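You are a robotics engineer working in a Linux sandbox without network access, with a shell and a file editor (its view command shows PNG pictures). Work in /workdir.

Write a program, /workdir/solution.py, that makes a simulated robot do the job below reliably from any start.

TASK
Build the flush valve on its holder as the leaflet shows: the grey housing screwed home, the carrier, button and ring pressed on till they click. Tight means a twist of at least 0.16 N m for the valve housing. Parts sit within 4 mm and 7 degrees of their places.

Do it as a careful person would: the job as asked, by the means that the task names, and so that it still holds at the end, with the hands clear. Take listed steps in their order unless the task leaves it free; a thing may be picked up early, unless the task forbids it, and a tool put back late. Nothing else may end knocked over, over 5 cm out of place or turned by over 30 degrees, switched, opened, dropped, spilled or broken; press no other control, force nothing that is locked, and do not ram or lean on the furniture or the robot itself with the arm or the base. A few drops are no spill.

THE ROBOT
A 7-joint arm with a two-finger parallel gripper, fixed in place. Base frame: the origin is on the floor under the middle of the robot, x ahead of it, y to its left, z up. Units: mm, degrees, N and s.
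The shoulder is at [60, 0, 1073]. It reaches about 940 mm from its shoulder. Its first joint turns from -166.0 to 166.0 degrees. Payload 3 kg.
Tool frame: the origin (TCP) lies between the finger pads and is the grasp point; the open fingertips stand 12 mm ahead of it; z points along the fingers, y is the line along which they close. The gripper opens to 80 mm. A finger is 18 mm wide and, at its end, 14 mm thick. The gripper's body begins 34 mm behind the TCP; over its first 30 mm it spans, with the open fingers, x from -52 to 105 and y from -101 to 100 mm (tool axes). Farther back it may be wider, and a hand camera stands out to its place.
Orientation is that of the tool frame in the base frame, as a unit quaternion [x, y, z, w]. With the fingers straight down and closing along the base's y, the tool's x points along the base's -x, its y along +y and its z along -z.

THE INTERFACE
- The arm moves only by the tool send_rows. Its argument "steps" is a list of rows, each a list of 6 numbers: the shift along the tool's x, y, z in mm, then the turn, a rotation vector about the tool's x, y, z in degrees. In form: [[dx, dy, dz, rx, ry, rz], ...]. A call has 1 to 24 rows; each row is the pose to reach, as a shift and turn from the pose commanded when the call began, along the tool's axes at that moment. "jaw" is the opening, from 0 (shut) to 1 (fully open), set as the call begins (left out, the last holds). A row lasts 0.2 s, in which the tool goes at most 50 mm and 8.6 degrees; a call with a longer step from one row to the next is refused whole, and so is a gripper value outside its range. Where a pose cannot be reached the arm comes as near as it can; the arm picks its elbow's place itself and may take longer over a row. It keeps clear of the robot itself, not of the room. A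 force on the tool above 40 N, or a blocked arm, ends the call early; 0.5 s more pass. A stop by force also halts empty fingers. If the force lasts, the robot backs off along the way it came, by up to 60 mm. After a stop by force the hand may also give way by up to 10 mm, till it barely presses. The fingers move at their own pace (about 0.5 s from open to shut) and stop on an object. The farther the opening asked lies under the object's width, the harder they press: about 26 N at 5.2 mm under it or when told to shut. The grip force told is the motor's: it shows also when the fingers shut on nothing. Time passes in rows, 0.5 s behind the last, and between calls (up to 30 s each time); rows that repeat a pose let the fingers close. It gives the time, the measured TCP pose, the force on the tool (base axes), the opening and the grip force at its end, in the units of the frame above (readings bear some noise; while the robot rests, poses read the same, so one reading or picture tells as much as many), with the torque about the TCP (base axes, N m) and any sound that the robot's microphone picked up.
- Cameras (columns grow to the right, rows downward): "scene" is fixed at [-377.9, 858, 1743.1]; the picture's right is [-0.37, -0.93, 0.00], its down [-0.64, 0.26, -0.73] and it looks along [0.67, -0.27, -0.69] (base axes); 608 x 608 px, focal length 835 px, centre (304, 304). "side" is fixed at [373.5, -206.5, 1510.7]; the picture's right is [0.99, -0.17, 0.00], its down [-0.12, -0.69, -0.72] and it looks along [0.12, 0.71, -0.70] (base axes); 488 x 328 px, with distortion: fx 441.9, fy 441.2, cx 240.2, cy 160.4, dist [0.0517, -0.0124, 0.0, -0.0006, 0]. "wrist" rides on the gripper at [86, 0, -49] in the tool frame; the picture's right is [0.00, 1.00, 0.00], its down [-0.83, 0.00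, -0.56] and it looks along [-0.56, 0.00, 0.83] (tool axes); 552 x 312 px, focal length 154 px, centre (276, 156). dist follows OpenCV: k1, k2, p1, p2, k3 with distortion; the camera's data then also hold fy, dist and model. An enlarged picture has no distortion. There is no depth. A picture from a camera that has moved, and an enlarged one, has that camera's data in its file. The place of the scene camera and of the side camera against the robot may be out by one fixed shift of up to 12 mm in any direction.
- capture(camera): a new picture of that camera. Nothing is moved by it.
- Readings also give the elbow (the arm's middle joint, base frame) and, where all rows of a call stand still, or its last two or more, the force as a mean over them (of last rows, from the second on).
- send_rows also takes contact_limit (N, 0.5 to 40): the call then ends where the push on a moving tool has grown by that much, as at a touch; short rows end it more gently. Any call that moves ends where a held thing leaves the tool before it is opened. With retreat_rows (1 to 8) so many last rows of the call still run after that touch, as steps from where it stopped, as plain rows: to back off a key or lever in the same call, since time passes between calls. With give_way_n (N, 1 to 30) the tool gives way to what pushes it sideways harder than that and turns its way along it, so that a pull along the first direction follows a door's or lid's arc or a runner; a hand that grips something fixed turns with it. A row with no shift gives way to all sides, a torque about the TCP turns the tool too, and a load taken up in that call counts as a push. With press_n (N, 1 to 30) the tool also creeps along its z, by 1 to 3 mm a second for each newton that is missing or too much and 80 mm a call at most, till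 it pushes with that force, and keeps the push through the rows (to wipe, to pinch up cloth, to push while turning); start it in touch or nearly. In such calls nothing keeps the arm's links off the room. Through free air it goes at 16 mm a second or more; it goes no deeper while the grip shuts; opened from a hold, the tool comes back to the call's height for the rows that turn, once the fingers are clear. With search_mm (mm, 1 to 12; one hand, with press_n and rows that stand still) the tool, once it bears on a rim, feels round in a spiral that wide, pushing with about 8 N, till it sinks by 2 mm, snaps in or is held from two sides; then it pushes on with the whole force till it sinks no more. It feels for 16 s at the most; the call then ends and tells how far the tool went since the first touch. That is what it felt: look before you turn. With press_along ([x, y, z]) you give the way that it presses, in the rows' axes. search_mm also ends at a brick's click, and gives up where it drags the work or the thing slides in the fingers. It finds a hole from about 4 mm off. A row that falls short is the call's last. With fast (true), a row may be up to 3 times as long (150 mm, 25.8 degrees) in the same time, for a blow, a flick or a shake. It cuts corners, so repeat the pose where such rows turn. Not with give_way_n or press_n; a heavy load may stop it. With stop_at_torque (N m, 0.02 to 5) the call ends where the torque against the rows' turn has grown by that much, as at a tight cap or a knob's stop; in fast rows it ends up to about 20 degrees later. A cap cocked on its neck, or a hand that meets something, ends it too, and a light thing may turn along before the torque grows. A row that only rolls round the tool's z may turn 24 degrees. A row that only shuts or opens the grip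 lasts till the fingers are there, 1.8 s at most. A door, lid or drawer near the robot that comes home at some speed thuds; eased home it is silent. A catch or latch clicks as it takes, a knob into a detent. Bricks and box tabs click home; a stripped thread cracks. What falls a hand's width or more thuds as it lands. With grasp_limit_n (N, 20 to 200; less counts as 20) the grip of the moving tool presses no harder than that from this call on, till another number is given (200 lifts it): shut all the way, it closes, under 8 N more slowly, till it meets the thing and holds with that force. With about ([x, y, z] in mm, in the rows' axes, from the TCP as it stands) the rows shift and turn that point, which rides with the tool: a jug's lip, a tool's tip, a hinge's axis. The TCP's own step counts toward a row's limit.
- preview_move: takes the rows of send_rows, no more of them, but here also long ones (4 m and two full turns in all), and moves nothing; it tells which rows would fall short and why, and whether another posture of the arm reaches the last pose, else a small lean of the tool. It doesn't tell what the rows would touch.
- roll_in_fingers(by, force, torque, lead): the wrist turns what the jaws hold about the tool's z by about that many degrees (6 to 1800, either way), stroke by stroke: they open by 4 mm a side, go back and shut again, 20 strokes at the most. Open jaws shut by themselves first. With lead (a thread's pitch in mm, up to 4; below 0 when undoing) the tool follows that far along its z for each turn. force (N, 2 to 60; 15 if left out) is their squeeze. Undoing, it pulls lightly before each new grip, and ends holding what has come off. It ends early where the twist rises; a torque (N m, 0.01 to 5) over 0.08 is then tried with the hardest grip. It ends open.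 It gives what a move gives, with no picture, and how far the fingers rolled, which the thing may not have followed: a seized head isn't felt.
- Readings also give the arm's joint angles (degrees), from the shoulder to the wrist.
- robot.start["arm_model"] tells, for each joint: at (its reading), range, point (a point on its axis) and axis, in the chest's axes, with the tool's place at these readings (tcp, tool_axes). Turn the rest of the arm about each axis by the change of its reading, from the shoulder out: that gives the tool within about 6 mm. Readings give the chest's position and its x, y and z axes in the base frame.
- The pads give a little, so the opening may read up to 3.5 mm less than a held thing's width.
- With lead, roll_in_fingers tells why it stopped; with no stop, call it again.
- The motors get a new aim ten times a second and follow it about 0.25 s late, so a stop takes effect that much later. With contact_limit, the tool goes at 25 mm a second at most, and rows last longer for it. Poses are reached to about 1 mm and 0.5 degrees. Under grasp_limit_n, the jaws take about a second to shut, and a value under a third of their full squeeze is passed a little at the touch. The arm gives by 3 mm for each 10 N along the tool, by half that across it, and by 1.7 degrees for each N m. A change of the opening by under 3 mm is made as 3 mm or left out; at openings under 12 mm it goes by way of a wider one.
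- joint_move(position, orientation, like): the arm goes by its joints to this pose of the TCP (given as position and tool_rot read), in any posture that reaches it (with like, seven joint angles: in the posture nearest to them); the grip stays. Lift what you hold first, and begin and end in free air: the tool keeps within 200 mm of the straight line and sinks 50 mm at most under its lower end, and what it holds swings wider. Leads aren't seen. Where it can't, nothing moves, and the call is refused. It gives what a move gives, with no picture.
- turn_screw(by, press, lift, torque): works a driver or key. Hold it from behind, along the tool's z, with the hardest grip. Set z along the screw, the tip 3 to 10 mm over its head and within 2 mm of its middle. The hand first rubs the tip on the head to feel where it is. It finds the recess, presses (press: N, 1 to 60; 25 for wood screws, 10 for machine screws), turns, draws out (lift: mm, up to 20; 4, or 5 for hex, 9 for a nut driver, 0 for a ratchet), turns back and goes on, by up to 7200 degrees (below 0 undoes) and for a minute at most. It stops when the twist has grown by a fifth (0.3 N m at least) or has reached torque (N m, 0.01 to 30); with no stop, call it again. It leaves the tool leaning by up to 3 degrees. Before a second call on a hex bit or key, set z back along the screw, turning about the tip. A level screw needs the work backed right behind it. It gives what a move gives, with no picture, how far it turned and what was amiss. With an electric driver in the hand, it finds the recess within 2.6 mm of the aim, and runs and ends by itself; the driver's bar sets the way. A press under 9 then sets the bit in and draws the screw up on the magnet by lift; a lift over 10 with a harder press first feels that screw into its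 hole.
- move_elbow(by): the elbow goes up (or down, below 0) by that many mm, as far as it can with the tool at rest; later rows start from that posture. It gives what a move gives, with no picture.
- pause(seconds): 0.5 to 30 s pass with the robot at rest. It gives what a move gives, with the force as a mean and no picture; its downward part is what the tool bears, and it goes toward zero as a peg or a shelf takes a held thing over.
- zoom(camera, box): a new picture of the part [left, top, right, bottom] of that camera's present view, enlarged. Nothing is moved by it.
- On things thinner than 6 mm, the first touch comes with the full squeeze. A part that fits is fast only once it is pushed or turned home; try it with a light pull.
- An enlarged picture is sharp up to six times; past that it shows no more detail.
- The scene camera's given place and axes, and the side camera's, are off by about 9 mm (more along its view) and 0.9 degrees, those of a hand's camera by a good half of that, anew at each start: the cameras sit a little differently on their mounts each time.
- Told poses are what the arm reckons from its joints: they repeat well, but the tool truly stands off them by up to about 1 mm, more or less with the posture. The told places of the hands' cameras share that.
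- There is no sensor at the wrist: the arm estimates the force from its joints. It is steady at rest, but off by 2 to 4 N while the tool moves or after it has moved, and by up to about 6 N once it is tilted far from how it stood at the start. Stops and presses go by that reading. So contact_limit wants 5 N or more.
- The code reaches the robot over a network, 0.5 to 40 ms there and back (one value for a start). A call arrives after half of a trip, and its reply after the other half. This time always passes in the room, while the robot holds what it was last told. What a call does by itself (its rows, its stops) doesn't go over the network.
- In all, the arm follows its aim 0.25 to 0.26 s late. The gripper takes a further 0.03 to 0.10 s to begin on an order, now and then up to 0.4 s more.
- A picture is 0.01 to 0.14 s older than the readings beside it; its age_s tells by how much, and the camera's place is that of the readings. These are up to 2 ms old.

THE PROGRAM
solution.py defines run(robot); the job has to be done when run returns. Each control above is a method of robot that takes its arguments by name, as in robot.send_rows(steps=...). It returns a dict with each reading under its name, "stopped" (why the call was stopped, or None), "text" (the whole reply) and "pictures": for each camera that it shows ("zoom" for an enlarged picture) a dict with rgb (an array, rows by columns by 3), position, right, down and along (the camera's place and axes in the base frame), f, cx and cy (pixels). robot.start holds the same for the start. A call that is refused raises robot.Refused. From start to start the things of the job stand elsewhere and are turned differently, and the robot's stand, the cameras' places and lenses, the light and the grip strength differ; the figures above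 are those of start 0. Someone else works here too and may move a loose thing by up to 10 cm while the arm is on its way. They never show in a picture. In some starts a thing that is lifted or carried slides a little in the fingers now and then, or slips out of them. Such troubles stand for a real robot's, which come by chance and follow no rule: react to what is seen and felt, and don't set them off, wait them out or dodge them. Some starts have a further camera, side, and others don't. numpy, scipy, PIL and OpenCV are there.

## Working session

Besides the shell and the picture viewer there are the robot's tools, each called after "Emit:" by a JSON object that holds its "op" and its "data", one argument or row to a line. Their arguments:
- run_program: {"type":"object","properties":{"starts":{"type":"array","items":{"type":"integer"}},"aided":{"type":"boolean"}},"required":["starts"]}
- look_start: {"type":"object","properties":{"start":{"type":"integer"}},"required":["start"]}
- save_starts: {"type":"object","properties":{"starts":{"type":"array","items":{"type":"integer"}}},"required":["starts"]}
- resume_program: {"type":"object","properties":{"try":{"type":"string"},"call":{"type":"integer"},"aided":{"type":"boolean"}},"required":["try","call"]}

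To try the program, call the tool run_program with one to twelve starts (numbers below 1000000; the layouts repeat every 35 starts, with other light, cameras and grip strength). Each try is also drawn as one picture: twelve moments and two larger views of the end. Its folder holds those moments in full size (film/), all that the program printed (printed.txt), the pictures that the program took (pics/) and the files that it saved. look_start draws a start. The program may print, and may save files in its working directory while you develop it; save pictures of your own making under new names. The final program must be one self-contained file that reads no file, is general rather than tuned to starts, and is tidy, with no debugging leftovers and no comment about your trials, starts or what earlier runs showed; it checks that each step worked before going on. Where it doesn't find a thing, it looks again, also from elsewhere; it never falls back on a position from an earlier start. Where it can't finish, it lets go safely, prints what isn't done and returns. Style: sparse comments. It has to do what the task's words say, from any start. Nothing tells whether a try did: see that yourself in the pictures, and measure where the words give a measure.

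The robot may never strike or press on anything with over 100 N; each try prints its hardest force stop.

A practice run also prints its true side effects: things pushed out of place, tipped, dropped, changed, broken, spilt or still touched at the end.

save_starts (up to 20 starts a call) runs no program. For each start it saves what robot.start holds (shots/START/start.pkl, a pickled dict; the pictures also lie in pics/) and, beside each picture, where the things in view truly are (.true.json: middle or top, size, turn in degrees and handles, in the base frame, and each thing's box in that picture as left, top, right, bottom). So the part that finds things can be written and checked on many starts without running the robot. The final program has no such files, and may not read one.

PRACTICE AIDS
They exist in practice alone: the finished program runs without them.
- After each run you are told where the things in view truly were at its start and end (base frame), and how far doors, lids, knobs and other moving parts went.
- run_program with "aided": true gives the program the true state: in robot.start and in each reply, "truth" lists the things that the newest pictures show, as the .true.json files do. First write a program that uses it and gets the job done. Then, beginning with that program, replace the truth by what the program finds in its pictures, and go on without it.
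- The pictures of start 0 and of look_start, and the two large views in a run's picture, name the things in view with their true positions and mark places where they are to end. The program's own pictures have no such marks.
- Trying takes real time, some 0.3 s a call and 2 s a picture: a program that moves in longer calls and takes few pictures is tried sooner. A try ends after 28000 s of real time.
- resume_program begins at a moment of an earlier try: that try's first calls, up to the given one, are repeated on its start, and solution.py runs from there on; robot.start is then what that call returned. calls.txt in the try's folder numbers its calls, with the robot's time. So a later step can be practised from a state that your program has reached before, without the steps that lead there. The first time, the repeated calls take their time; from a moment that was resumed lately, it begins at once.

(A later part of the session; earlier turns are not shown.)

```bash
cd /workdir && ls && wc -l src/*.py && cat runs/018_start0/log.txt | head -80 && ls runs/018_start0
```

```text
__pycache__
dbg.py
dev.py
exp1.py
exp10.py
exp11.py
exp12.py
exp2.py
exp3.py
exp4.py
exp5.py
exp6.py
exp7.py
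exp8.py
exp9.py
exp_common.py
lib0.py
mk.sh
mont.py
pics
runs
shots
showv.py
solution.py
src
start0
t1.py
t2.py
t3.py
t4.py
t5.py
t_cal0.py
t_geo.py
truth20.pkl
v
   54 src/a_base.py
  271 src/b_vision.py
   25 src/c_parts.py
  198 src/c_survey.py
  138 src/d_arm.py
  175 src/e_hand.py
  160 src/f_look.py
 1021 total
[4s 2r #2]    ! joint_move [416.9, 305.4, 1110.3] [43.0, -15.1, -2.2, 129.4, -0.8, 65.7, 0.6]  {}
[24s 16r #24]    ! joint_move [443.7, 499.6, 967.6] [55.2, 20.2, -3.0, 107.1, 1.2, 52.7, -80.0]  {}
[46s 30r #47]    ! joint_move [163.0, 458.3, 1110.7] [71.6, -15.1, 5.2, 129.2, 1.6, 65.9, -1.2]  {}
[62s 47r #61]    ! joint_move [424.1, 522.1, 857.8] [53.8, 31.3, 1.4, 107.6, -1.0, 41.3, -82.7]  {}
[70s 52r #68]    ! joint_move [439.2, 508.9, 857.2] [52.3, 31.1, 1.1, 108.1, -1.1, 41.0, 0.6]  {}
[78s 57r #76] mount [-6.93 -0.61  7.71 -0.3   0.06 -0.04] base [439.14 508.81 757.81] table 739.809179946636
[78s 57r #76] blue [241.2  706.75 759.81] [0. 0. 1.]
[78s 57r #76] green [589.74 532.6  752.81] [0. 0. 1.]
[78s 57r #76] seal [463.11 627.49 743.81] [0. 0. 1.]
[78s 57r #76] housing [730.96 274.31 768.81] [ 0.98 -0.19 -0.  ]
[78s 57r #76] pipe [203.94 629.4  814.81] [0. 0. 1.]
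[78s 57r #76] carrier [387.33 679.6  756.81] [0. 0. 1.]
[78s 57r #76] ring [658.58 204.83 746.31] [0. 0. 1.]
[78s 57r #76] button [402.92 366.27 748.31] [0. 0. 1.]
[86s 61r #80]    ! joint_move [241.3, 706.7, 915.1] [76.8, 41.8, -1.7, 79.9, 1.6, 58.4, -31.1]  {}
[93s 65r #88] blue no pose there is within reach and clear
[100s 69r #92]    ! joint_move [241.3, 706.6, 905.5] [74.9, 42.4, 1.0, 80.3, -0.9, 57.3, 60.5]  {}
[108s 73r #98]    ! joint_move [276.7, 697.5, 929.7] [60.2, 52.9, 0.1, 65.7, 52.5, 85.1, 58.3]  {}
[127s 84r #113]    ! joint_move [560.9, 530.2, 825.6] [46.9, 44.2, 1.2, 95.8, -74.1, 27.9, -73.0]  {}
[144s 93r #126]    ! joint_move [608.2, 500.7, 841.4] [31.1, 55.3, 0.7, 74.9, 61.8, 67.2, 56.1]  {}
[152s 97r #132]    ! joint_move [487.7, 596.1, 820.6] [49.2, 53.2, 4.4, 74.1, 8.0, 56.5, 36.9]  {}
[160s 101r #139]    ! joint_move [434.8, 645.3, 833.3] [55.7, 52.4, 5.8, 74.1, -5.7, 53.9, -44.6]  {}
[179s 111r #152]    ! joint_move [474.8, 618.0, 865.6] [51.2, 46.9, 7.1, 80.0, -10.2, 50.1, 1.5]  {}
[197s 122r #168]    ! joint_move [711.8, 315.9, 856.4] [22.8, 45.7, 3.9, 82.5, -3.3, 52.0, -79.8]  {}
[204s 126r #173]    ! joint_move [703.5, 282.1, 832.8] [24.5, 39.6, -0.4, 102.6, -79.1, 24.5, -69.3]  {}
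[221s 135r #185]    ! joint_move [737.0, 238.2, 874.0] [8.8, 48.1, -1.1, 82.5, 62.2, 69.4, 53.9]  {}
[232s 141r #192]    ! joint_move [204.1, 628.9, 948.2] [78.0, 24.1, -1.0, 104.1, 0.3, 51.8, -0.3]  {}
[238s 145r #197]    ! joint_move [159.1, 640.0, 948.1] [80.8, 24.5, 0.5, 103.4, -0.4, 52.2, -78.8]  {}
[243s 148r #202]    ! joint_move [181.3, 611.9, 924.1] [80.0, 18.5, 0.2, 122.3, -74.5, 26.9, -72.0]  {}
[260s 157r #214]    ! joint_move [239.8, 640.3, 940.9] [61.8, 58.3, 1.0, 52.4, 37.4, 109.5, 45.0]  {}
[288s 172r #234]    ! joint_move [387.2, 679.1, 823.7] [66.0, 54.8, -2.5, 71.0, 2.7, 54.1, 88.7]  {}
[294s 176r #240]    ! joint_move [420.2, 663.7, 848.7] [47.9, 68.8, 3.2, 49.2, 49.8, 84.5, 59.6]  {}
[302s 180r #246]    ! joint_move [652.7, 280.7, 852.6] [27.4, 35.9, -3.6, 99.7, 10.8, 47.9, 7.5]  {}
[315s 188r #258]    ! joint_move [669.9, 204.4, 844.5] [8.3, 31.5, 11.4, 114.5, -79.3, 27.7, -50.8]  {}
[330s 194r #267]    ! joint_move [658.3, 204.9, 827.9] [20.6, 34.0, -1.8, 108.5, 1.6, 37.6, 88.8]  {}
[337s 198r #273]    ! joint_move [679.4, 174.5, 827.6] [5.8, 53.7, -4.0, 77.6, 47.6, 87.5, 39.2]  {}
[351s 206r #284]    ! joint_move [369.5, 397.9, 814.5] [51.6, 20.3, 0.5, 136.1, -0.1, 23.7, -78.1]  {}
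[358s 210r #289]    ! joint_move [374.5, 365.3, 797.8] [45.3, 21.0, 4.5, 138.5, -95.0, 25.3, -41.1]  {}
[371s 216r #297]    ! joint_move [402.8, 366.4, 806.6] [47.5, 21.3, -0.5, 136.5, 0.0, 22.1, 90.1]  {}
[378s 220r #303]    ! joint_move [435.5, 348.9, 831.9] [27.9, 34.7, 0.6, 111.3, 44.2, 77.1, 29.0]  {}
calls.txt
film
film.png
log.txt
pics
printed.txt
room.pkl
solution.py
views.pkl
```

```bash
cd /workdir && cat src/a_base.py src/b_vision.py src/c_parts.py
```

```text
"""Builds the flush valve on its holder, guided by the wrist camera."""
import cv2
import numpy as np
from scipy.optimize import least_squares
from scipy.spatial import cKDTree
from scipy.spatial.transform import Rotation

UP = np.array([0.0, 0.0, 1.0])


def vec(*xs):
    return np.array(xs, float)


def unit(v):
    return v / np.linalg.norm(v, axis=-1, keepdims=True)


def flat(v):
    return vec(v[0], v[1], 0.0)


def turn(rotvec_deg):
    return Rotation.from_rotvec(rotvec_deg, degrees=True).as_matrix()


def heading(deg):
    return vec(np.cos(np.radians(deg)), np.sin(np.radians(deg)), 0.0)


def bearing(v):
    return float(np.degrees(np.arctan2(v[1], v[0])))


def angle(a, b):
    return float(np.degrees(np.arccos(np.clip(unit(a) @ unit(b), -1, 1))))


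def swing(a, b):
    """The shortest turn that takes direction a to direction b."""
    return turn(unit(np.cross(a, b) + 1e-9) * angle(a, b))


def across(axis):
    a = unit(np.cross(axis, UP if abs(axis[2]) < 0.7 else vec(0, 1, 0)))
    return a, np.cross(axis, a)


def hand(yaw, tilt=0.0):
    """Tool axes with the camera toward yaw; with tilt the fingers point that way and the camera rises."""
    s, c = np.sin(np.radians(tilt)), np.cos(np.radians(tilt))
    z, x = s * heading(yaw) - c * UP, c * heading(yaw) + s * UP
    return np.column_stack([x, np.cross(z, x), z])


# ---------------------------------------------------------------- shapes

def hoops(pairs, spacing):
    """Points round the z axis on circles given as (radius, height)."""
    points = []
    for radius, height in pairs:
        phi = np.linspace(0, 2 * np.pi, max(4, int(2 * np.pi * radius / spacing)), endpoint=False)
        points.append(np.column_stack([radius * np.cos(phi), radius * np.sin(phi), np.full(len(phi), height)]))
    return np.vstack(points)


class Shape:
    """A turned part: its section in (radius, height), the rims and walls that show as edges, and its paint."""

    def __init__(self, section, rims, walls, colour, paint):
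        section = np.array(section, float)
        self.radius, self.height = section.max(axis=0)
        self.rims, self.walls, self.colour = rims, walls, colour
        self.paint = hoops(paint, 12)
        sides = zip(section, np.roll(section, -1, 0))
        self.skin = hoops(np.vstack([np.linspace(a, b, int(np.linalg.norm(b - a) / 12) + 1, endpoint=False)
                                     for a, b in sides]), 10)
        grid = np.zeros((int(self.height * 10) + 20, int(self.radius * 10) + 20), np.uint8)
        cv2.fillPoly(grid, [np.round(section * 10 + (0, 10)).astype(np.int32)], 1)
        self.solid = cv2.erode(grid, np.ones((5, 5), np.uint8)) > 0


class Body:
    """A shape with the place of its foot and the direction of its axis."""

    def __init__(self, name, foot, axis=UP):
        self.name, self.shape = name, SHAPES[name]
        self.foot, self.axis = np.array(foot, float), unit(np.array(axis, float))

    def at(self, height):
        return self.foot + height * self.axis

    @property
    def middle(self):
        return self.at(self.shape.height / 2)

    @property
    def top(self):
        return self.at(self.shape.height)

    @property
    def skin(self):
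        return self.placed(self.shape.skin)

    def placed(self, points):
        return self.foot + points @ np.array([*across(self.axis), self.axis])

    def shifted(self, by):
        return Body(self.name, self.foot + by, self.axis)

    def moved(self, origin, axes):
        return Body(self.name, origin + axes @ self.foot, axes @ self.axis)

    def seen_from(self, origin, axes):
        return Body(self.name, axes.T @ (self.foot - origin), axes.T @ self.axis)

    def circle(self, radius, height, n):
        a, b = across(self.axis)
        phi = np.linspace(0, 2 * np.pi, n, endpoint=False)[:, None]
        out = np.cos(phi) * a + np.sin(phi) * b
        return self.at(height) + radius * out, np.cross(self.axis, out)

    def edges(self, eye):
        """Points on the rims and on the walls' outlines, with the edges' directions."""
        points, ways = [], []
        for radius, height in self.shape.rims:
            p, w = self.circle(radius, height, int(np.clip(4 * radius, 24, 72)))
            points.append(p)
            ways.append(w)
        d = eye - self.foot
        d -= (d @ self.axis) * self.axis
        for radius, low, high in self.shape.walls:
            c = radius / max(np.linalg.norm(d), 1e-6)
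            if c < 0.8:
                heights = np.linspace(low, high, int(np.clip((high - low) / 2, 3, 24)))[:, None]
                for side in (-1, 1):
                    out = c * unit(d) + side * np.sqrt(1 - c * c) * np.cross(self.axis, unit(d))
                    points.append(self.foot + heights * self.axis + radius * out)
                    ways.append(np.tile(self.axis, (len(heights), 1)))
        return np.vstack(points), np.vstack(ways)

    def contains(self, points):
        d = points - self.foot
        height = d @ self.axis
        radius = np.sqrt(np.maximum((d * d).sum(-1) - height ** 2, 0))
        rows, cols = self.shape.solid.shape
        return self.shape.solid[np.clip(height * 10 + 10.5, 0, rows - 1).astype(int),
                                np.clip(radius * 10 + 0.5, 0, cols - 1).astype(int)]

    def hides(self, points, eye):
        rays = unit(eye - points)
        span = np.hypot(self.shape.radius, self.shape.height / 2)
        ahead = ((self.middle - points) * rays).sum(1)
        near = np.linalg.norm(points + ahead[:, None] * rays - self.middle, axis=1) < span
        hidden = np.zeros(len(points), bool)
        if near.any():
            t = np.maximum(ahead[near, None] + np.arange(-span, span, 0.7), 0.3)
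            hidden[near] = self.contains(points[near, None] + t[..., None] * rays[near, None]).any(1)
        return hidden


# ---------------------------------------------------------------- pictures

EYE = vec(86, 0, -49)
EYE_AXES = np.column_stack([vec(0, 1, 0), unit(vec(-0.8268, 0, -0.5625)), unit(vec(-0.5625, 0, 0.8268))])


def lookup(image, uv):
    shape = uv.shape[:-1]
    uv = uv.reshape(-1, 2).astype(np.float32)
    uv = np.vstack([uv, np.zeros((-len(uv) % 512, 2), np.float32)]).reshape(-1, 512, 2)
    out = cv2.remap(image, uv, None, cv2.INTER_LINEAR, borderMode=cv2.BORDER_REPLICATE)
    return out.reshape(-1, *image.shape[2:])[:int(np.prod(shape))].reshape(*shape, *image.shape[2:])


class View:
    """A picture of the wrist camera. mount holds the camera's shift and turn on the hand, shared by all views."""

    def __init__(self, picture, tcp, axes, width, mount):
        self.rgb = picture['rgb']
        self.f, self.centre = picture['f'], vec(picture['cx'], picture['cy']) - 0.5
        self.tcp, self.axes, self.width, self.mount = tcp, axes, width, mount
        self.size = vec(self.rgb.shape[1], self.rgb.shape[0])
        self.log = cv2.GaussianBlur(np.log(self.rgb.astype(np.float32) + 12), (0, 0), 0.8)

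    @property
    def eye(self):
        return self.tcp + self.axes @ (EYE + self.mount[:3])

    def project(self, points, mount=None):
        mount = self.mount if mount is None else mount
        d = ((points - self.tcp) @ self.axes - EYE - mount[:3]) @ (EYE_AXES @ turn(mount[3:]))
        return self.centre + self.f * d[..., :2] / np.maximum(d[..., 2:], 1.0)

    def on_plane(self, uv, height):
        d = np.concatenate([(uv - self.centre) / self.f, np.ones_like(uv[..., :1])], -1)
        d = d @ (self.axes @ EYE_AXES @ turn(self.mount[3:])).T
        return self.eye + d * (height - self.eye[2]) / np.minimum(d[..., 2:], -1e-3)

    def behind_hand(self, points):
        eye = EYE + self.mount[:3]
        rays = (points - self.tcp) @ self.axes - eye
        rays = np.where(np.abs(rays) < 1e-6, 1e-6, rays)
        gap = self.width / 2
        boxes = [((-25, -105, -100), (25, 105, -33))]
        for s in (-1, 1):
            boxes += [((-10.5, s * (gap - 0.5), -10), (10.5, s * (gap + 16), 13.5)),
                      ((-12, s * (gap + 3), -36), (12, s * (gap + 28), -7))]
        hidden = np.zeros(rays.shape[:-1], bool)
        for corners in boxes:
            a, b = (vec(*corners[0]) - eye) / rays, (vec(*corners[1]) - eye) / rays
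            enter, leave = np.minimum(a, b).max(-1), np.maximum(a, b).min(-1)
            hidden |= (enter < leave) & (leave > 0) & (enter < 1.0)
        return hidden

    def shows(self, points, bodies=()):
        uv = self.project(points)
        shown = ((uv > 3) & (uv < self.size - 4)).all(-1) & ~self.behind_hand(points)
        for body in bodies:
            shown &= ~body.hides(points, self.eye)
        return shown

    def outline(self, body, others=()):
        """The body's visible edge points, their pixels, normals in the picture and pixels per mm."""
        points, ways = body.edges(self.eye)
        shown = self.shows(points, [body, *others])
        points, ways = points[shown], ways[shown]
        uv = self.project(points)
        along = unit(self.project(points + 0.1 * ways) - uv + 1e-9)
        depth = (points - self.eye) @ self.axes @ EYE_AXES[:, 2]
        return points, uv, along[:, ::-1] * (1, -1), self.f / np.maximum(depth, 1.0)

    def edge_offsets(self, uv, normals, reach):
        """Distance along each normal to the likeliest edge within reach (pixels), and its strength."""
        steps = np.arange(-np.ceil(reach) - 1, np.ceil(reach) + 1.1, 0.5)
        along = normals[:, ::-1] * (1, -1)
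        line = uv[:, None] + steps[None, :, None] * normals[:, None]
        colour = sum(lookup(self.log, line + k * along[:, None]) for k in (-1.5, 0, 1.5)) / 3
        slope = np.linalg.norm(colour[:, 2:] - colour[:, :-2], axis=-1)
        before, here, after, steps = slope[:, :-2], slope[:, 1:-1], slope[:, 2:], steps[2:-2]
        merit = np.where((here >= before) & (here > after), np.sqrt(here), 0) * np.exp(-(steps / reach) ** 2)
        k = (np.arange(len(uv)), merit.argmax(1))
        shift = 0.25 * (after[k] - before[k]) / np.maximum(2 * here[k] - before[k] - after[k], 1e-6)
        return steps[k[1]] + np.clip(shift, -0.25, 0.25), np.where(merit[k] > 0, here[k], 0)

    def edge_merit(self, uv, normals):
        if not hasattr(self, 'tensor'):
            gx, gy = (cv2.Sobel(self.log, -1, i, 1 - i) / 8 for i in (1, 0))
            tensor = np.dstack([(gx * gx).sum(2), (gx * gy).sum(2), (gy * gy).sum(2)])
            self.tensor = cv2.GaussianBlur(tensor, (0, 0), 1.2)
        j = lookup(self.tensor, uv)
        nx, ny = normals[..., 0], normals[..., 1]
        square = j[..., 0] * nx * nx + 2 * j[..., 1] * nx * ny + j[..., 2] * ny * ny
        total = j[..., 0] + j[..., 2]
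        return (2 * square - total) / (total + 6e-4)


def search(view, body, reach, others=(), plane=None, step=0.7):
    """Slides the body in a plane to where its outline meets most edges; gives the body and that merit."""
    points, uv, normals, scale = view.outline(body, others)
    if len(points) < 12:
        return body, 0.0
    a, b = (vec(1, 0, 0), vec(0, 1, 0)) if plane is None else plane
    pick = np.linspace(0, len(points) - 1, min(len(points), 160)).astype(int)
    grid = np.arange(-reach, reach + 0.01, step)
    shifts = (grid[:, None, None] * a + grid[None, :, None] * b).reshape(-1, 3)
    merit = view.edge_merit(view.project(points[pick] + shifts[:, None]), normals[pick]).mean(1)
    return Body(body.name, body.foot + shifts[merit.argmax()], body.axis), float(merit.max())


def adjust(sights, place, spread, mount_spread=None, reaches=(2.0, 1.3, 0.8, 0.6)):
    """Least squares on edges. place(x) gives the bodies; sights are (view, index of body, bodies that hide it).

    Gives x and the share of outline points that lie on an edge."""
    spread = np.array(list(spread) + list(() if mount_spread is None else mount_spread), float)
    n = len(spread) - (0 if mount_spread is None else 6)
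    mount = sights[0][0].mount
    x = np.zeros(len(spread))
    x[n:] = mount[:len(spread) - n]
    share = 0.0
    for reach in reaches:
        bodies, data = place(x[:n]), []
        for view, index, others in sights:
            points, uv, normals, scale = view.outline(bodies[index], others)
            if len(points):
                offset, strength = view.edge_offsets(uv, normals, max(1.5, reach * np.median(scale)))
                weight = strength / (strength + 0.04)
                data.append((view, index, points, uv + offset[:, None] * normals, normals, scale, weight))
        if not data:
            return x[:n], 0.0

        def misses(y):
            now, out = place(y[:n]), []
            for view, index, points, found, normals, scale, _ in data:
                old, new = bodies[index], now[index]
                d = points - old.foot
                w = np.cross(old.axis, new.axis)
                uv = view.project(new.foot + d + np.cross(w, d), y[n:] if len(y) > n else None)
                out.append(((uv - found) * normals).sum(1) / scale)
            return np.concatenate(out)

        weight = np.concatenate([d[6] for d in data])
        grain = np.maximum(0.25, 0.7 / np.concatenate([d[5] for d in data]))
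        for _ in range(4):
            miss = misses(x)
            slopes = np.column_stack([(misses(x + 0.01 * e) - miss) / 0.01 for e in np.eye(len(x))])
            w = weight / (1 + (miss / np.maximum(grain, reach / 3)) ** 2) / (2 * grain) ** 2
            x = x - np.linalg.solve(slopes.T @ (w[:, None] * slopes) + np.diag(spread ** -2),
                                    slopes.T @ (w * miss) + x / spread ** 2)
        mount[:len(x) - n] = x[n:]
        share = float(np.mean((np.abs(misses(x)) < 2 * grain) & (weight > 0.33)))
    return x[:n], share


def fit(views, body, others=(), shift=(20, 20, 0.01), lean=0.001, axes=np.eye(3), pivot=0.0):
    """Refines one body; shift (mm along axes) and lean (degrees, about the height pivot) say how free it is."""
    a, b = across(body.axis)

    def place(x):
        axis = turn(x[3] * a + x[4] * b) @ body.axis
        return [Body(body.name, body.at(pivot) + axes @ x[:3] - pivot * axis, axis)]

    x, share = adjust([(view, 0, others) for view in views], place, [*shift, lean, lean])
    return place(x)[0], share


SHAPES = {
    'base': Shape([(0, 0), (36, 0), (36, 8), (26, 8), (26, 22.5), (24.5, 24), (16, 24), (16, 13), (4.2, 13), (4.2, 64),
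                   (1.8, 70), (0, 70)],
                  [(36, 8), (16, 24), (24.5, 24), (1.8, 70)], [(4.2, 20, 63)], 'white', [(31, 8), (21, 24)]),
    'seal': Shape([(4.6, 0), (22, 0), (22, 8), (5.8, 8), (4.6, 6.8)],
                  [(22, 0), (22, 8)], [], 'red', [(10, 8), (19, 8)]),
    'pipe': Shape([(0, 0), (20.5, 0), (20.5, 4), (13, 4), (13, 148), (12, 150), (11, 150), (11, 30), (0, 30)],
                  [(20.5, 4), (11, 150)], [(13, 10, 145)], 'white', [(17, 3)] + [(9, h) for h in range(15, 140, 15)]),
    'blue': Shape([(13.6, 0), (22.5, 0), (22.5, 40), (15.6, 40), (13.6, 38)],
                  [(22.5, 0), (22.5, 40)], [(22.5, 2, 38)], 'blue', [(20, 3), (20, 20), (19, 39)]),
    'housing': Shape([(26, 0), (29, 0), (29, 100), (14, 100), (14, 95), (26, 95)],
                     [(29, 0), (29, 100)], [(29, 2, 98)], 'grey', [(27, 8), (26, 62), (26, 78), (26, 94)]),
    'green': Shape([(13.6, 0), (20.5, 0), (20.5, 26), (15.6, 26), (13.6, 24)],
                   [(20.5, 0), (20.5, 26)], [(20.5, 2, 24)], 'green', [(18, 3), (18, 14), (18, 25)]),
    'carrier': Shape([(13, 0), (17, 0), (17, 18), (26, 18), (26, 23), (5, 23), (5, 33), (4, 34), (0, 34), (0, 18), (13, 18)],
                     [(26, 18), (26, 23)], [], 'dark', [(12, 23), (23, 22)]),
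    'button': Shape([(0, 0), (11.5, 0), (11.5, 15), (10, 17), (0, 17)],
                    [(4, 17), (10, 17)], [], 'green', [(1, 17), (2.5, 17)]),
    'ring': Shape([(12, 0), (24, 0), (24, 13), (12, 13)],
                  [(17.3, 13), (19.8, 13)], [], 'blue', [(18.3, 13), (18.7, 13)]),
}

LABELS = {'base': 'valve base', 'seal': 'seal', 'pipe': 'overflow pipe', 'blue': 'large float', 'housing': 'housing',
          'green': 'small float', 'carrier': 'carrier', 'button': 'button', 'ring': 'ring'}
```

```bash
cd /workdir && cat src/c_survey.py src/d_arm.py
```

```text
# ---------------------------------------------------------------- finding things

def ramp(x, low, high):
    return np.clip((x - low) / (high - low), 0, 1)


def colours(view, table_colour):
    """For each colour, how much each pixel has it; judged against the table's colour."""
    d = view.log - table_colour.astype(np.float32)
    a, b, light = d[..., 0] - d[..., 1], d[..., 2] - d[..., 1], d.mean(2)
    table = 1 - ramp(np.hypot(a, b), 0.06, 0.12)
    small = cv2.resize(np.dstack([light * table, table]), None, fx=0.125, fy=0.125, interpolation=cv2.INTER_AREA)
    around = cv2.resize(cv2.GaussianBlur(small, (0, 0), 6), light.shape[::-1])
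    light = light - around[..., 0] / (around[..., 1] + 0.003)
    blue = ramp(b - a, 0.4, 0.6)
    plain = ramp(b - a, 0.04, 0.14) * (1 - ramp(b - a, 0.5, 0.7)) * ramp(a + b, -0.4, -0.2)
    return {'table': table, 'red': ramp(a, 0.35, 0.55), 'green': ramp(-a - b, 0.35, 0.6), 'blue': blue,
            'dark': plain * ramp(-light, -0.1, 0.15), 'grey': plain * ramp(b - a, 0.12, 0.26),
            'white': plain * ramp(light, -0.25, 0.05)}


def grid(centre, reach, step, height):
    x, y = np.meshgrid(*[np.arange(c - reach, c + reach + 1, step) for c in centre[:2]])
    return np.stack([x, y, np.full_like(x, height)], -1)


def peaks(score, places, apart, count):
    """Indices of the best scores whose places lie apart."""
    chosen = []
    for i in np.argsort(-score)[:3000]:
        if len(chosen) < count and all(np.linalg.norm(places[i] - places[k]) > apart for k in chosen):
            chosen.append(i)
    return chosen


def rectangle(length, width, step):
    x, y = np.meshgrid(np.linspace(-0.5, 0.5, int(length / step) + 2), np.linspace(-0.5, 0.5, int(width / step) + 2))
    return x.ravel() * length, y.ravel() * width


def leaflet_points(edge, yaw, along, up):
    """Points of the leaflet's board, whose lower edge has its middle at edge and which leans back toward yaw."""
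    back, slope = heading(yaw), unit(vec(*LEAFLET[1:]))
    return edge + along[:, None] * np.cross(UP, back) + up[:, None] * (slope[0] * back + slope[1] * UP)


LEAFLET = (420, 190, 265)
BLOCK = (140, 110, 18)


class Survey:
    """Wide pictures of the table, and what they show."""

    def __init__(self, views, table, table_colour):
        self.views, self.table = views, table
        self.colours = [colours(view, table_colour) for view in views]
        self.open = []
        for view in views:
            u, v = np.meshgrid(np.arange(0, view.size[0], 8), np.arange(0, view.size[1], 8))
            covered = view.behind_hand(view.on_plane(np.dstack([u, v]), table)).astype(np.uint8)
            self.open.append(1 - cv2.resize(covered, view.rgb.shape[1::-1]).astype(np.float32))

    def cover(self, points):
        """Takes the pixels of a known thing out of the search."""
        for view, mask in zip(self.views, self.open):
            cv2.fillConvexPoly(mask, cv2.convexHull(np.clip(view.project(points), -9999, 9999).astype(np.int32)), 0)

    def sample(self, k, colour, points):
        """The colour's amount at the points in view k, and how far each is seen there."""
        view = self.views[k]
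        uv = view.project(points)
        seen = lookup(self.open[k], uv) * ((uv > 0) & (uv < view.size - 1)).all(-1)
        return lookup(self.colours[k][colour], uv) * seen, seen

    def amount(self, colour, points, views=None):
        pairs = [self.sample(k, colour, points) for k in views or range(len(self.views))]
        return sum(a.sum(-1) for a, _ in pairs) / (sum(s.sum(-1) for _, s in pairs) + 0.2 * points.shape[-2])

    def table_outline(self, centre):
        points = grid(centre, 900, 10, self.table)
        mask = (self.amount('table', points[..., None, :]) > 0.4).astype(np.uint8)
        mask = cv2.morphologyEx(mask, cv2.MORPH_OPEN, np.ones((5, 5), np.uint8))
        labels = cv2.connectedComponents(mask)[1]
        largest = np.bincount(labels[mask > 0]).argmax()
        return cv2.convexHull(points[labels == largest][:, :2].astype(np.float32))[:, 0]

    def leaflet(self, centre, facing):
        """The middle of the leaflet's lower edge and the way it leans, with a score."""
        width, height = LEAFLET[0], np.hypot(*LEAFLET[1:])
        along, up = np.linspace(-0.46, 0.46, 8) * width, np.linspace(0.04, 0.7, 4) * height

        def score(edges, yaw, rim):
            sides = np.repeat([-1, 1], len(up))
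            inner = np.r_[along, sides * (width / 2 - rim)], np.r_[np.full(len(along), rim), up, up]
            outer = np.r_[along, sides * (width / 2 + rim)], np.r_[np.full(len(along), -rim), up, up]
            inner, outer = (edges[:, None] + leaflet_points(0, yaw, *p) for p in (inner, outer))
            return self.amount('white', inner) - self.amount('white', outer) + self.amount('table', outer[:, :8]) / 2

        edge, yaw, best = centre, facing, 0.0
        for reach, step, swing, rim in ((500, 25, np.arange(-70, 71, 7), 20), (30, 5, np.arange(-9, 10, 1.5), 6)):
            edges = grid(edge, reach, step, self.table).reshape(-1, 3)
            scores = np.array([score(edges, yaw + s, rim) for s in swing])
            i, k = np.unravel_index(scores.argmax(), scores.shape)
            edge, yaw, best = edges[k], yaw + swing[i], scores.max()
        return edge, yaw, best

    def block_yaw(self, base):
        """The way the holder's long side runs."""
        t = np.linspace(-0.45, 0.45, 12)[:, None]

        def merit(yaw):
            a, b = heading(yaw) * BLOCK[0], heading(yaw + 90) * BLOCK[1]
            points = base.foot + np.vstack([s * u / 2 + t * w for u, w in ((a, b), (b, a)) for s in (-1, 1)])
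            ways = np.repeat(unit(np.array([b, a])), 2 * len(t), 0)
            total = 0
            for view in self.views:
                uv = view.project(points)
                total += view.edge_merit(uv, unit(view.project(points + ways) - uv)[:, ::-1] * (1, -1)).mean()
            return total

        return max(np.arange(0, 180, 1.5), key=merit)

    def contrast(self, k, model, spots):
        """For the model moved to each spot: how far it has its colour in view k, and its surroundings do not."""
        shape = model.shape
        ray = unit(spots + model.middle - self.views[k].eye)
        side = unit(np.cross(model.axis, ray) + 1e-6)
        fore = np.cross(ray, side)
        half = shape.height / 2 * np.abs(fore @ model.axis)[:, None]
        end = half + shape.radius * np.abs(ray @ model.axis)[:, None] + 7
        beside = [s * (shape.radius + 7) * side + t * half * fore for s in (-1, 1) for t in (-0.7, 0, 0.7)]
        beside = (spots + model.middle)[:, None] + np.stack(beside + [end * fore, -end * fore], 1)
        return (self.amount(shape.colour, spots[:, None] + model.placed(shape.paint), [k])
                * (1 - self.amount(shape.colour, beside, [k])) ** 2)

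    def find(self, name, places, axes=(UP,)):
        """The part's likeliest poses with their scores, best first; its middle is over one of the places."""
        shape, found = SHAPES[name], []
        for k in range(len(self.views)):
            poses, scores = [np.zeros((0, 6))], [np.zeros(0)]
            for axis in axes:
                lift = shape.height / 2 if abs(axis[2]) > 0.5 else shape.radius
                model = Body(name, UP * lift - axis * shape.height / 2, axis)
                probes = model.placed(shape.paint[::len(shape.paint) // 3])
                spots = places[self.amount(shape.colour, places[:, None] + probes, [k]) > 0.2]
                if len(spots):
                    scores.append(self.contrast(k, model, spots))
                    poses.append(np.hstack([spots + model.foot, spots + model.top]))
            poses, scores = np.vstack(poses), np.concatenate(scores)
            for i in peaks(scores, poses, 20, 4 if len(axes) == 1 else 8):
                if scores[i] > 0.12:
                    found.append(self.judge(Body(name, poses[i, :3], poses[i, 3:] - poses[i, :3]), k))
        return sorted(found, key=lambda pair: -pair[0])

    def judge(self, body, k):
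        """Settles the body on the edges of view k, and scores it by edges and colour in all views that show it."""
        body = slide([self.views[k]], search(self.views[k], body, 7, step=1.4)[0])[0]
        scores = []
        for i, view in enumerate(self.views):
            here, merit = search(view, body, 3)
            amount, seen = self.sample(i, body.shape.colour, here.placed(body.shape.paint))
            if seen.mean() > 0.7 or i == k:
                scores.append(max(merit, 0) * np.sqrt(amount.mean()))
        return (max(scores) + np.mean(scores)) / 2, body


def right_way_round(view, housing):
    """The housing, with its foot at the end that has the windows."""
    toward = view.eye - housing.middle
    toward = unit(toward - (toward @ housing.axis) * housing.axis)
    phi = np.linspace(-0.9, 0.9, 60)[:, None]
    wall = housing.shape.radius * (np.cos(phi) * toward + np.sin(phi) * np.cross(housing.axis, toward))
    lower, upper = (np.mean([np.abs(np.diff(lookup(view.log, view.project(housing.at(h) + wall)), axis=0)).sum()
                             for h in heights]) for heights in (range(22, 42, 3), range(60, 80, 3)))
    return housing if lower > upper else Body(housing.name, housing.top, -housing.axis)


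def slide(views, body, others=(), rise=0.01):
    """Refines a body that rests on the table: its place, and its heading if it lies."""
    lying = abs(body.axis[2]) < 0.5

    def place(x):
        axis = turn(UP * x[3]) @ body.axis
        return [Body(body.name, body.middle + x[:3] - axis * body.shape.height / 2, axis)]

    x, share = adjust([(view, 0, others) for view in views], place, [10, 10, rise, 10 if lying else 0.01],
                      reaches=(4, 2.5, 1.3, 0.7) if lying else (2, 1.2, 0.7))
    return place(x)[0], share


def within(outline, points, margin):
    """Which points lie at least margin inside a convex outline."""
    sides = np.roll(outline, -1, 0) - outline
    inward = unit(sides[:, ::-1] * (-1, 1))
    inward *= np.sign(((outline.mean(0) - outline) * inward).sum(1))[:, None]
    return (points[:, :2] @ inward.T - (outline * inward).sum(1)).min(1) > margin

# ---------------------------------------------------------------- the arm

class Chain:
    """The arm's kinematics, for many postures at once."""

    def __init__(self, start):
        model = start['arm_model']
        chest, axes = vec(*start['chest position']), np.array(start['chest axes'], float).T
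        self.at, (self.low, self.high) = vec(*model['at']), np.array(model['range'], float).T
        self.points = chest + np.array(model['point']) @ axes.T
        self.axes = unit(np.array(model['axis']) @ axes.T)
        self.tcp = chest + axes @ vec(*model['tcp'])
        self.tool = Rotation.from_quat(start['tool_rot']).as_matrix()
        self.cross = [np.cross(np.eye(3), a) for a in self.axes]
        self.shoulder = self.points[0]

    def forward(self, q):
        """Tool place and axes, and each joint's point and axis."""
        d = np.radians(q - self.at)[..., None, None]
        rot, shift = np.tile(np.eye(3), (len(q), 1, 1)), np.zeros((len(q), 3))
        points, axes = [], []
        for i, k in enumerate(self.cross):
            points.append(rot @ self.points[i] + shift)
            axes.append(rot @ self.axes[i])
            rot = rot @ (np.eye(3) + np.sin(d[:, i]) * k + (1 - np.cos(d[:, i])) * (k @ k))
            shift = points[-1] - rot @ self.points[i]
        return rot @ self.tcp + shift, rot @ self.tool, np.stack(points, 1), np.stack(axes, 1)

    def margin(self, q):
        return np.minimum(q - self.low, self.high - q).min(-1)

    def solve(self, tcp, tool, q, rounds=40, ease=30.0):
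        """Postures near q that reach the poses, kept off the joints' ends; and which of them do reach."""
        q = np.array(np.broadcast_to(q, (len(tcp), 7)), float)
        for k in range(rounds + 1):
            p, rot, points, axes = self.forward(q)
            miss = np.hstack([(tcp - p) / 300, Rotation.from_matrix(tool @ rot.transpose(0, 2, 1)).as_rotvec()])
            size = np.linalg.norm(miss, axis=1, keepdims=True)
            if k == rounds:
                return q, size[:, 0] < 0.004
            jac = np.concatenate([np.cross(axes, p[:, None] - points) / 300, axes], 2)
            inverse = jac @ np.linalg.inv(jac.transpose(0, 2, 1) @ jac + (0.05 * size[..., None] ** 2 + 1e-4) * np.eye(6))
            away = np.radians(np.maximum(self.low + ease - q, 0) - np.maximum(q - self.high + ease, 0))
            away *= 0.5 * (k < rounds - 3)
            step = away + (inverse @ (miss - (away[:, None] @ jac)[:, 0])[..., None])[..., 0]
            step *= np.minimum(1, 0.4 / np.maximum(np.abs(step).max(1, keepdims=True), 1e-9))
            q = np.clip(q + np.degrees(step), self.low + 1, self.high - 1)

    def balls(self, q):
        """Centres and radii of balls that cover the elbow, forearm and wrist."""
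        tcp, tool, points, axes = self.forward(q)
        balls = [(points[:, 3] + out * axes[:, 3], 62) for out in (-55, 55)]
        balls += [(points[:, 4] - back * axes[:, 4] + out * axes[:, 5], radius) for back, out, radius in FOREARM]
        balls += [(tcp - back * tool[..., 2], radius) for back, radius in WRIST]
        return np.stack([centre for centre, _ in balls], 1), vec(*[radius for _, radius in balls])

    def seeds(self, tcp):
        toward = bearing(tcp - self.shoulder)
        return np.array([[toward - 0.8 * q3, 30, q3, 95, q5, 60, q7]
                         for q3 in (0, -35, 35) for q5 in (0, -85, 85) for q7 in (-160, -45, 70)], float)


FOREARM = [(384, 0, 62), (320, 0, 58), (260, 0, 58), (200, 35, 52), (140, 70, 42), (80, 85, 40), (0, 80, 54), (0, 0, 56)]
WRIST = [(135, 48), (165, 50), (200, 58), (245, 52)]


def hand_boxes(opening, load=None):
    """Middles and half sizes of boxes in the tool frame: four for the fingers, then palm, camera, wrist and load."""
    gap, boxes = opening / 2, []
    for s in (-1, 1):
        boxes += [((-9.5, s * gap, -10), (9.5, s * (gap + 15), 12)), ((-11, s * (gap + 3), -36), (11, s * (gap + 27), -8))]
    boxes += [((-27, -103, -110), (27, 103, -34)), ((-54, -20, -105), (110, 20, -34)), ((-34, -92, -155), (34, 0, -100))]
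    if load is not None:
        boxes.append((load.skin.min(0), load.skin.max(0)))
    boxes = np.array(boxes, float)
    return boxes.mean(1), np.abs(boxes[:, 1] - boxes[:, 0]) / 2


class Room:
    """What stands on the table, and how clear of it the arm is."""

    def __init__(self, chain):
        self.chain = chain
        self.table = chain.shoulder[2] - 333
        self.fixed, self.loose, self.built = [], {}, {}
        self.unexplored = 165.0

    def cloud(self, *without):
        bodies = [body for body in (*self.loose.values(), *self.built.values()) if body.name not in without]
        return np.vstack([np.zeros((1, 3)), *self.fixed, *[body.skin for body in bodies]])

    def hand_gaps(self, tcp, tool, boxes, cloud):
        middles, halves = boxes
        gaps = tcp[:, 2:] + tool[:, 2] @ middles.T - np.abs(tool[:, 2]) @ halves.T - self.table - self.unexplored
        gaps[:, :4] += 20 * (self.unexplored == 0)
        gaps = gaps.min(1)
        tree = cKDTree(cloud)
        for i, near in enumerate(tree.query_ball_point(tcp - 50 * tool[..., 2], 200)):
            if near:
                local = (cloud[near] - tcp[i]) @ tool[i]
                out = np.maximum(np.abs(local[:, None] - middles) - halves, 0)
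                gaps[i] = min(gaps[i], np.sqrt((out * out).sum(-1).min()))
        return gaps

    def arm_gaps(self, q, cloud):
        centres, radii = self.chain.balls(q)
        gaps = np.minimum(cKDTree(cloud).query(centres)[0], centres[..., 2] - self.table - self.unexplored)
        return (gaps - radii).min(1) - 6

    def gaps(self, q, boxes, cloud):
        return np.minimum(self.hand_gaps(*self.chain.forward(q)[:2], boxes, cloud), self.arm_gaps(q, cloud))

    def choose(self, options, boxes, cloud, now):
        """Of options (cost, poses to pass in turn, ...) the best that is reachable and clear.

        Gives it with the posture for its first pose, or None."""
        chain = self.chain
        tcp, tool = (np.array([[pose[k] for pose in option[1]] for option in options]) for k in (0, 1))
        gap = self.hand_gaps(tcp.reshape(-1, 3), tool.reshape(-1, 3, 3), boxes, cloud).reshape(len(options), -1).min(1)
        hope = np.minimum(gap, 20) - [option[0] for option in options]
        order = [i for i in np.argsort(-hope) if gap[i] > 5]
        best, best_merit = None, -np.inf
        while order and hope[order[0]] - 3 > best_merit:
            batch, order = order[:16], order[16:]
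            q = np.vstack([chain.seeds(tcp[i, -1]) for i in batch])
            index = np.repeat(batch, len(q) // len(batch))
            strain = np.zeros(len(q))
            for k in reversed(range(tcp.shape[1])):
                q, reached = chain.solve(tcp[index, k], tool[index, k], q)
                clear = self.arm_gaps(q, cloud)
                short = np.column_stack([25 - chain.margin(q), 20 - clear, (25 - q[:, 5]) / 2, (50 - q[:, 3]) / 2])
                strain = np.maximum(strain, np.maximum(short, 0).sum(1) + 0.12 * np.abs(q[:, 2]))
                strain[~reached | (clear < 4) | (chain.margin(q) < 3) | (q[:, 3] < 30)] = np.inf
            merit = hope[index] - strain - 0.02 * np.abs(q - now).max(1)
            if merit.max() > best_merit:
                best, best_merit = (options[index[merit.argmax()]], q[merit.argmax()]), merit.max()
        return best
```

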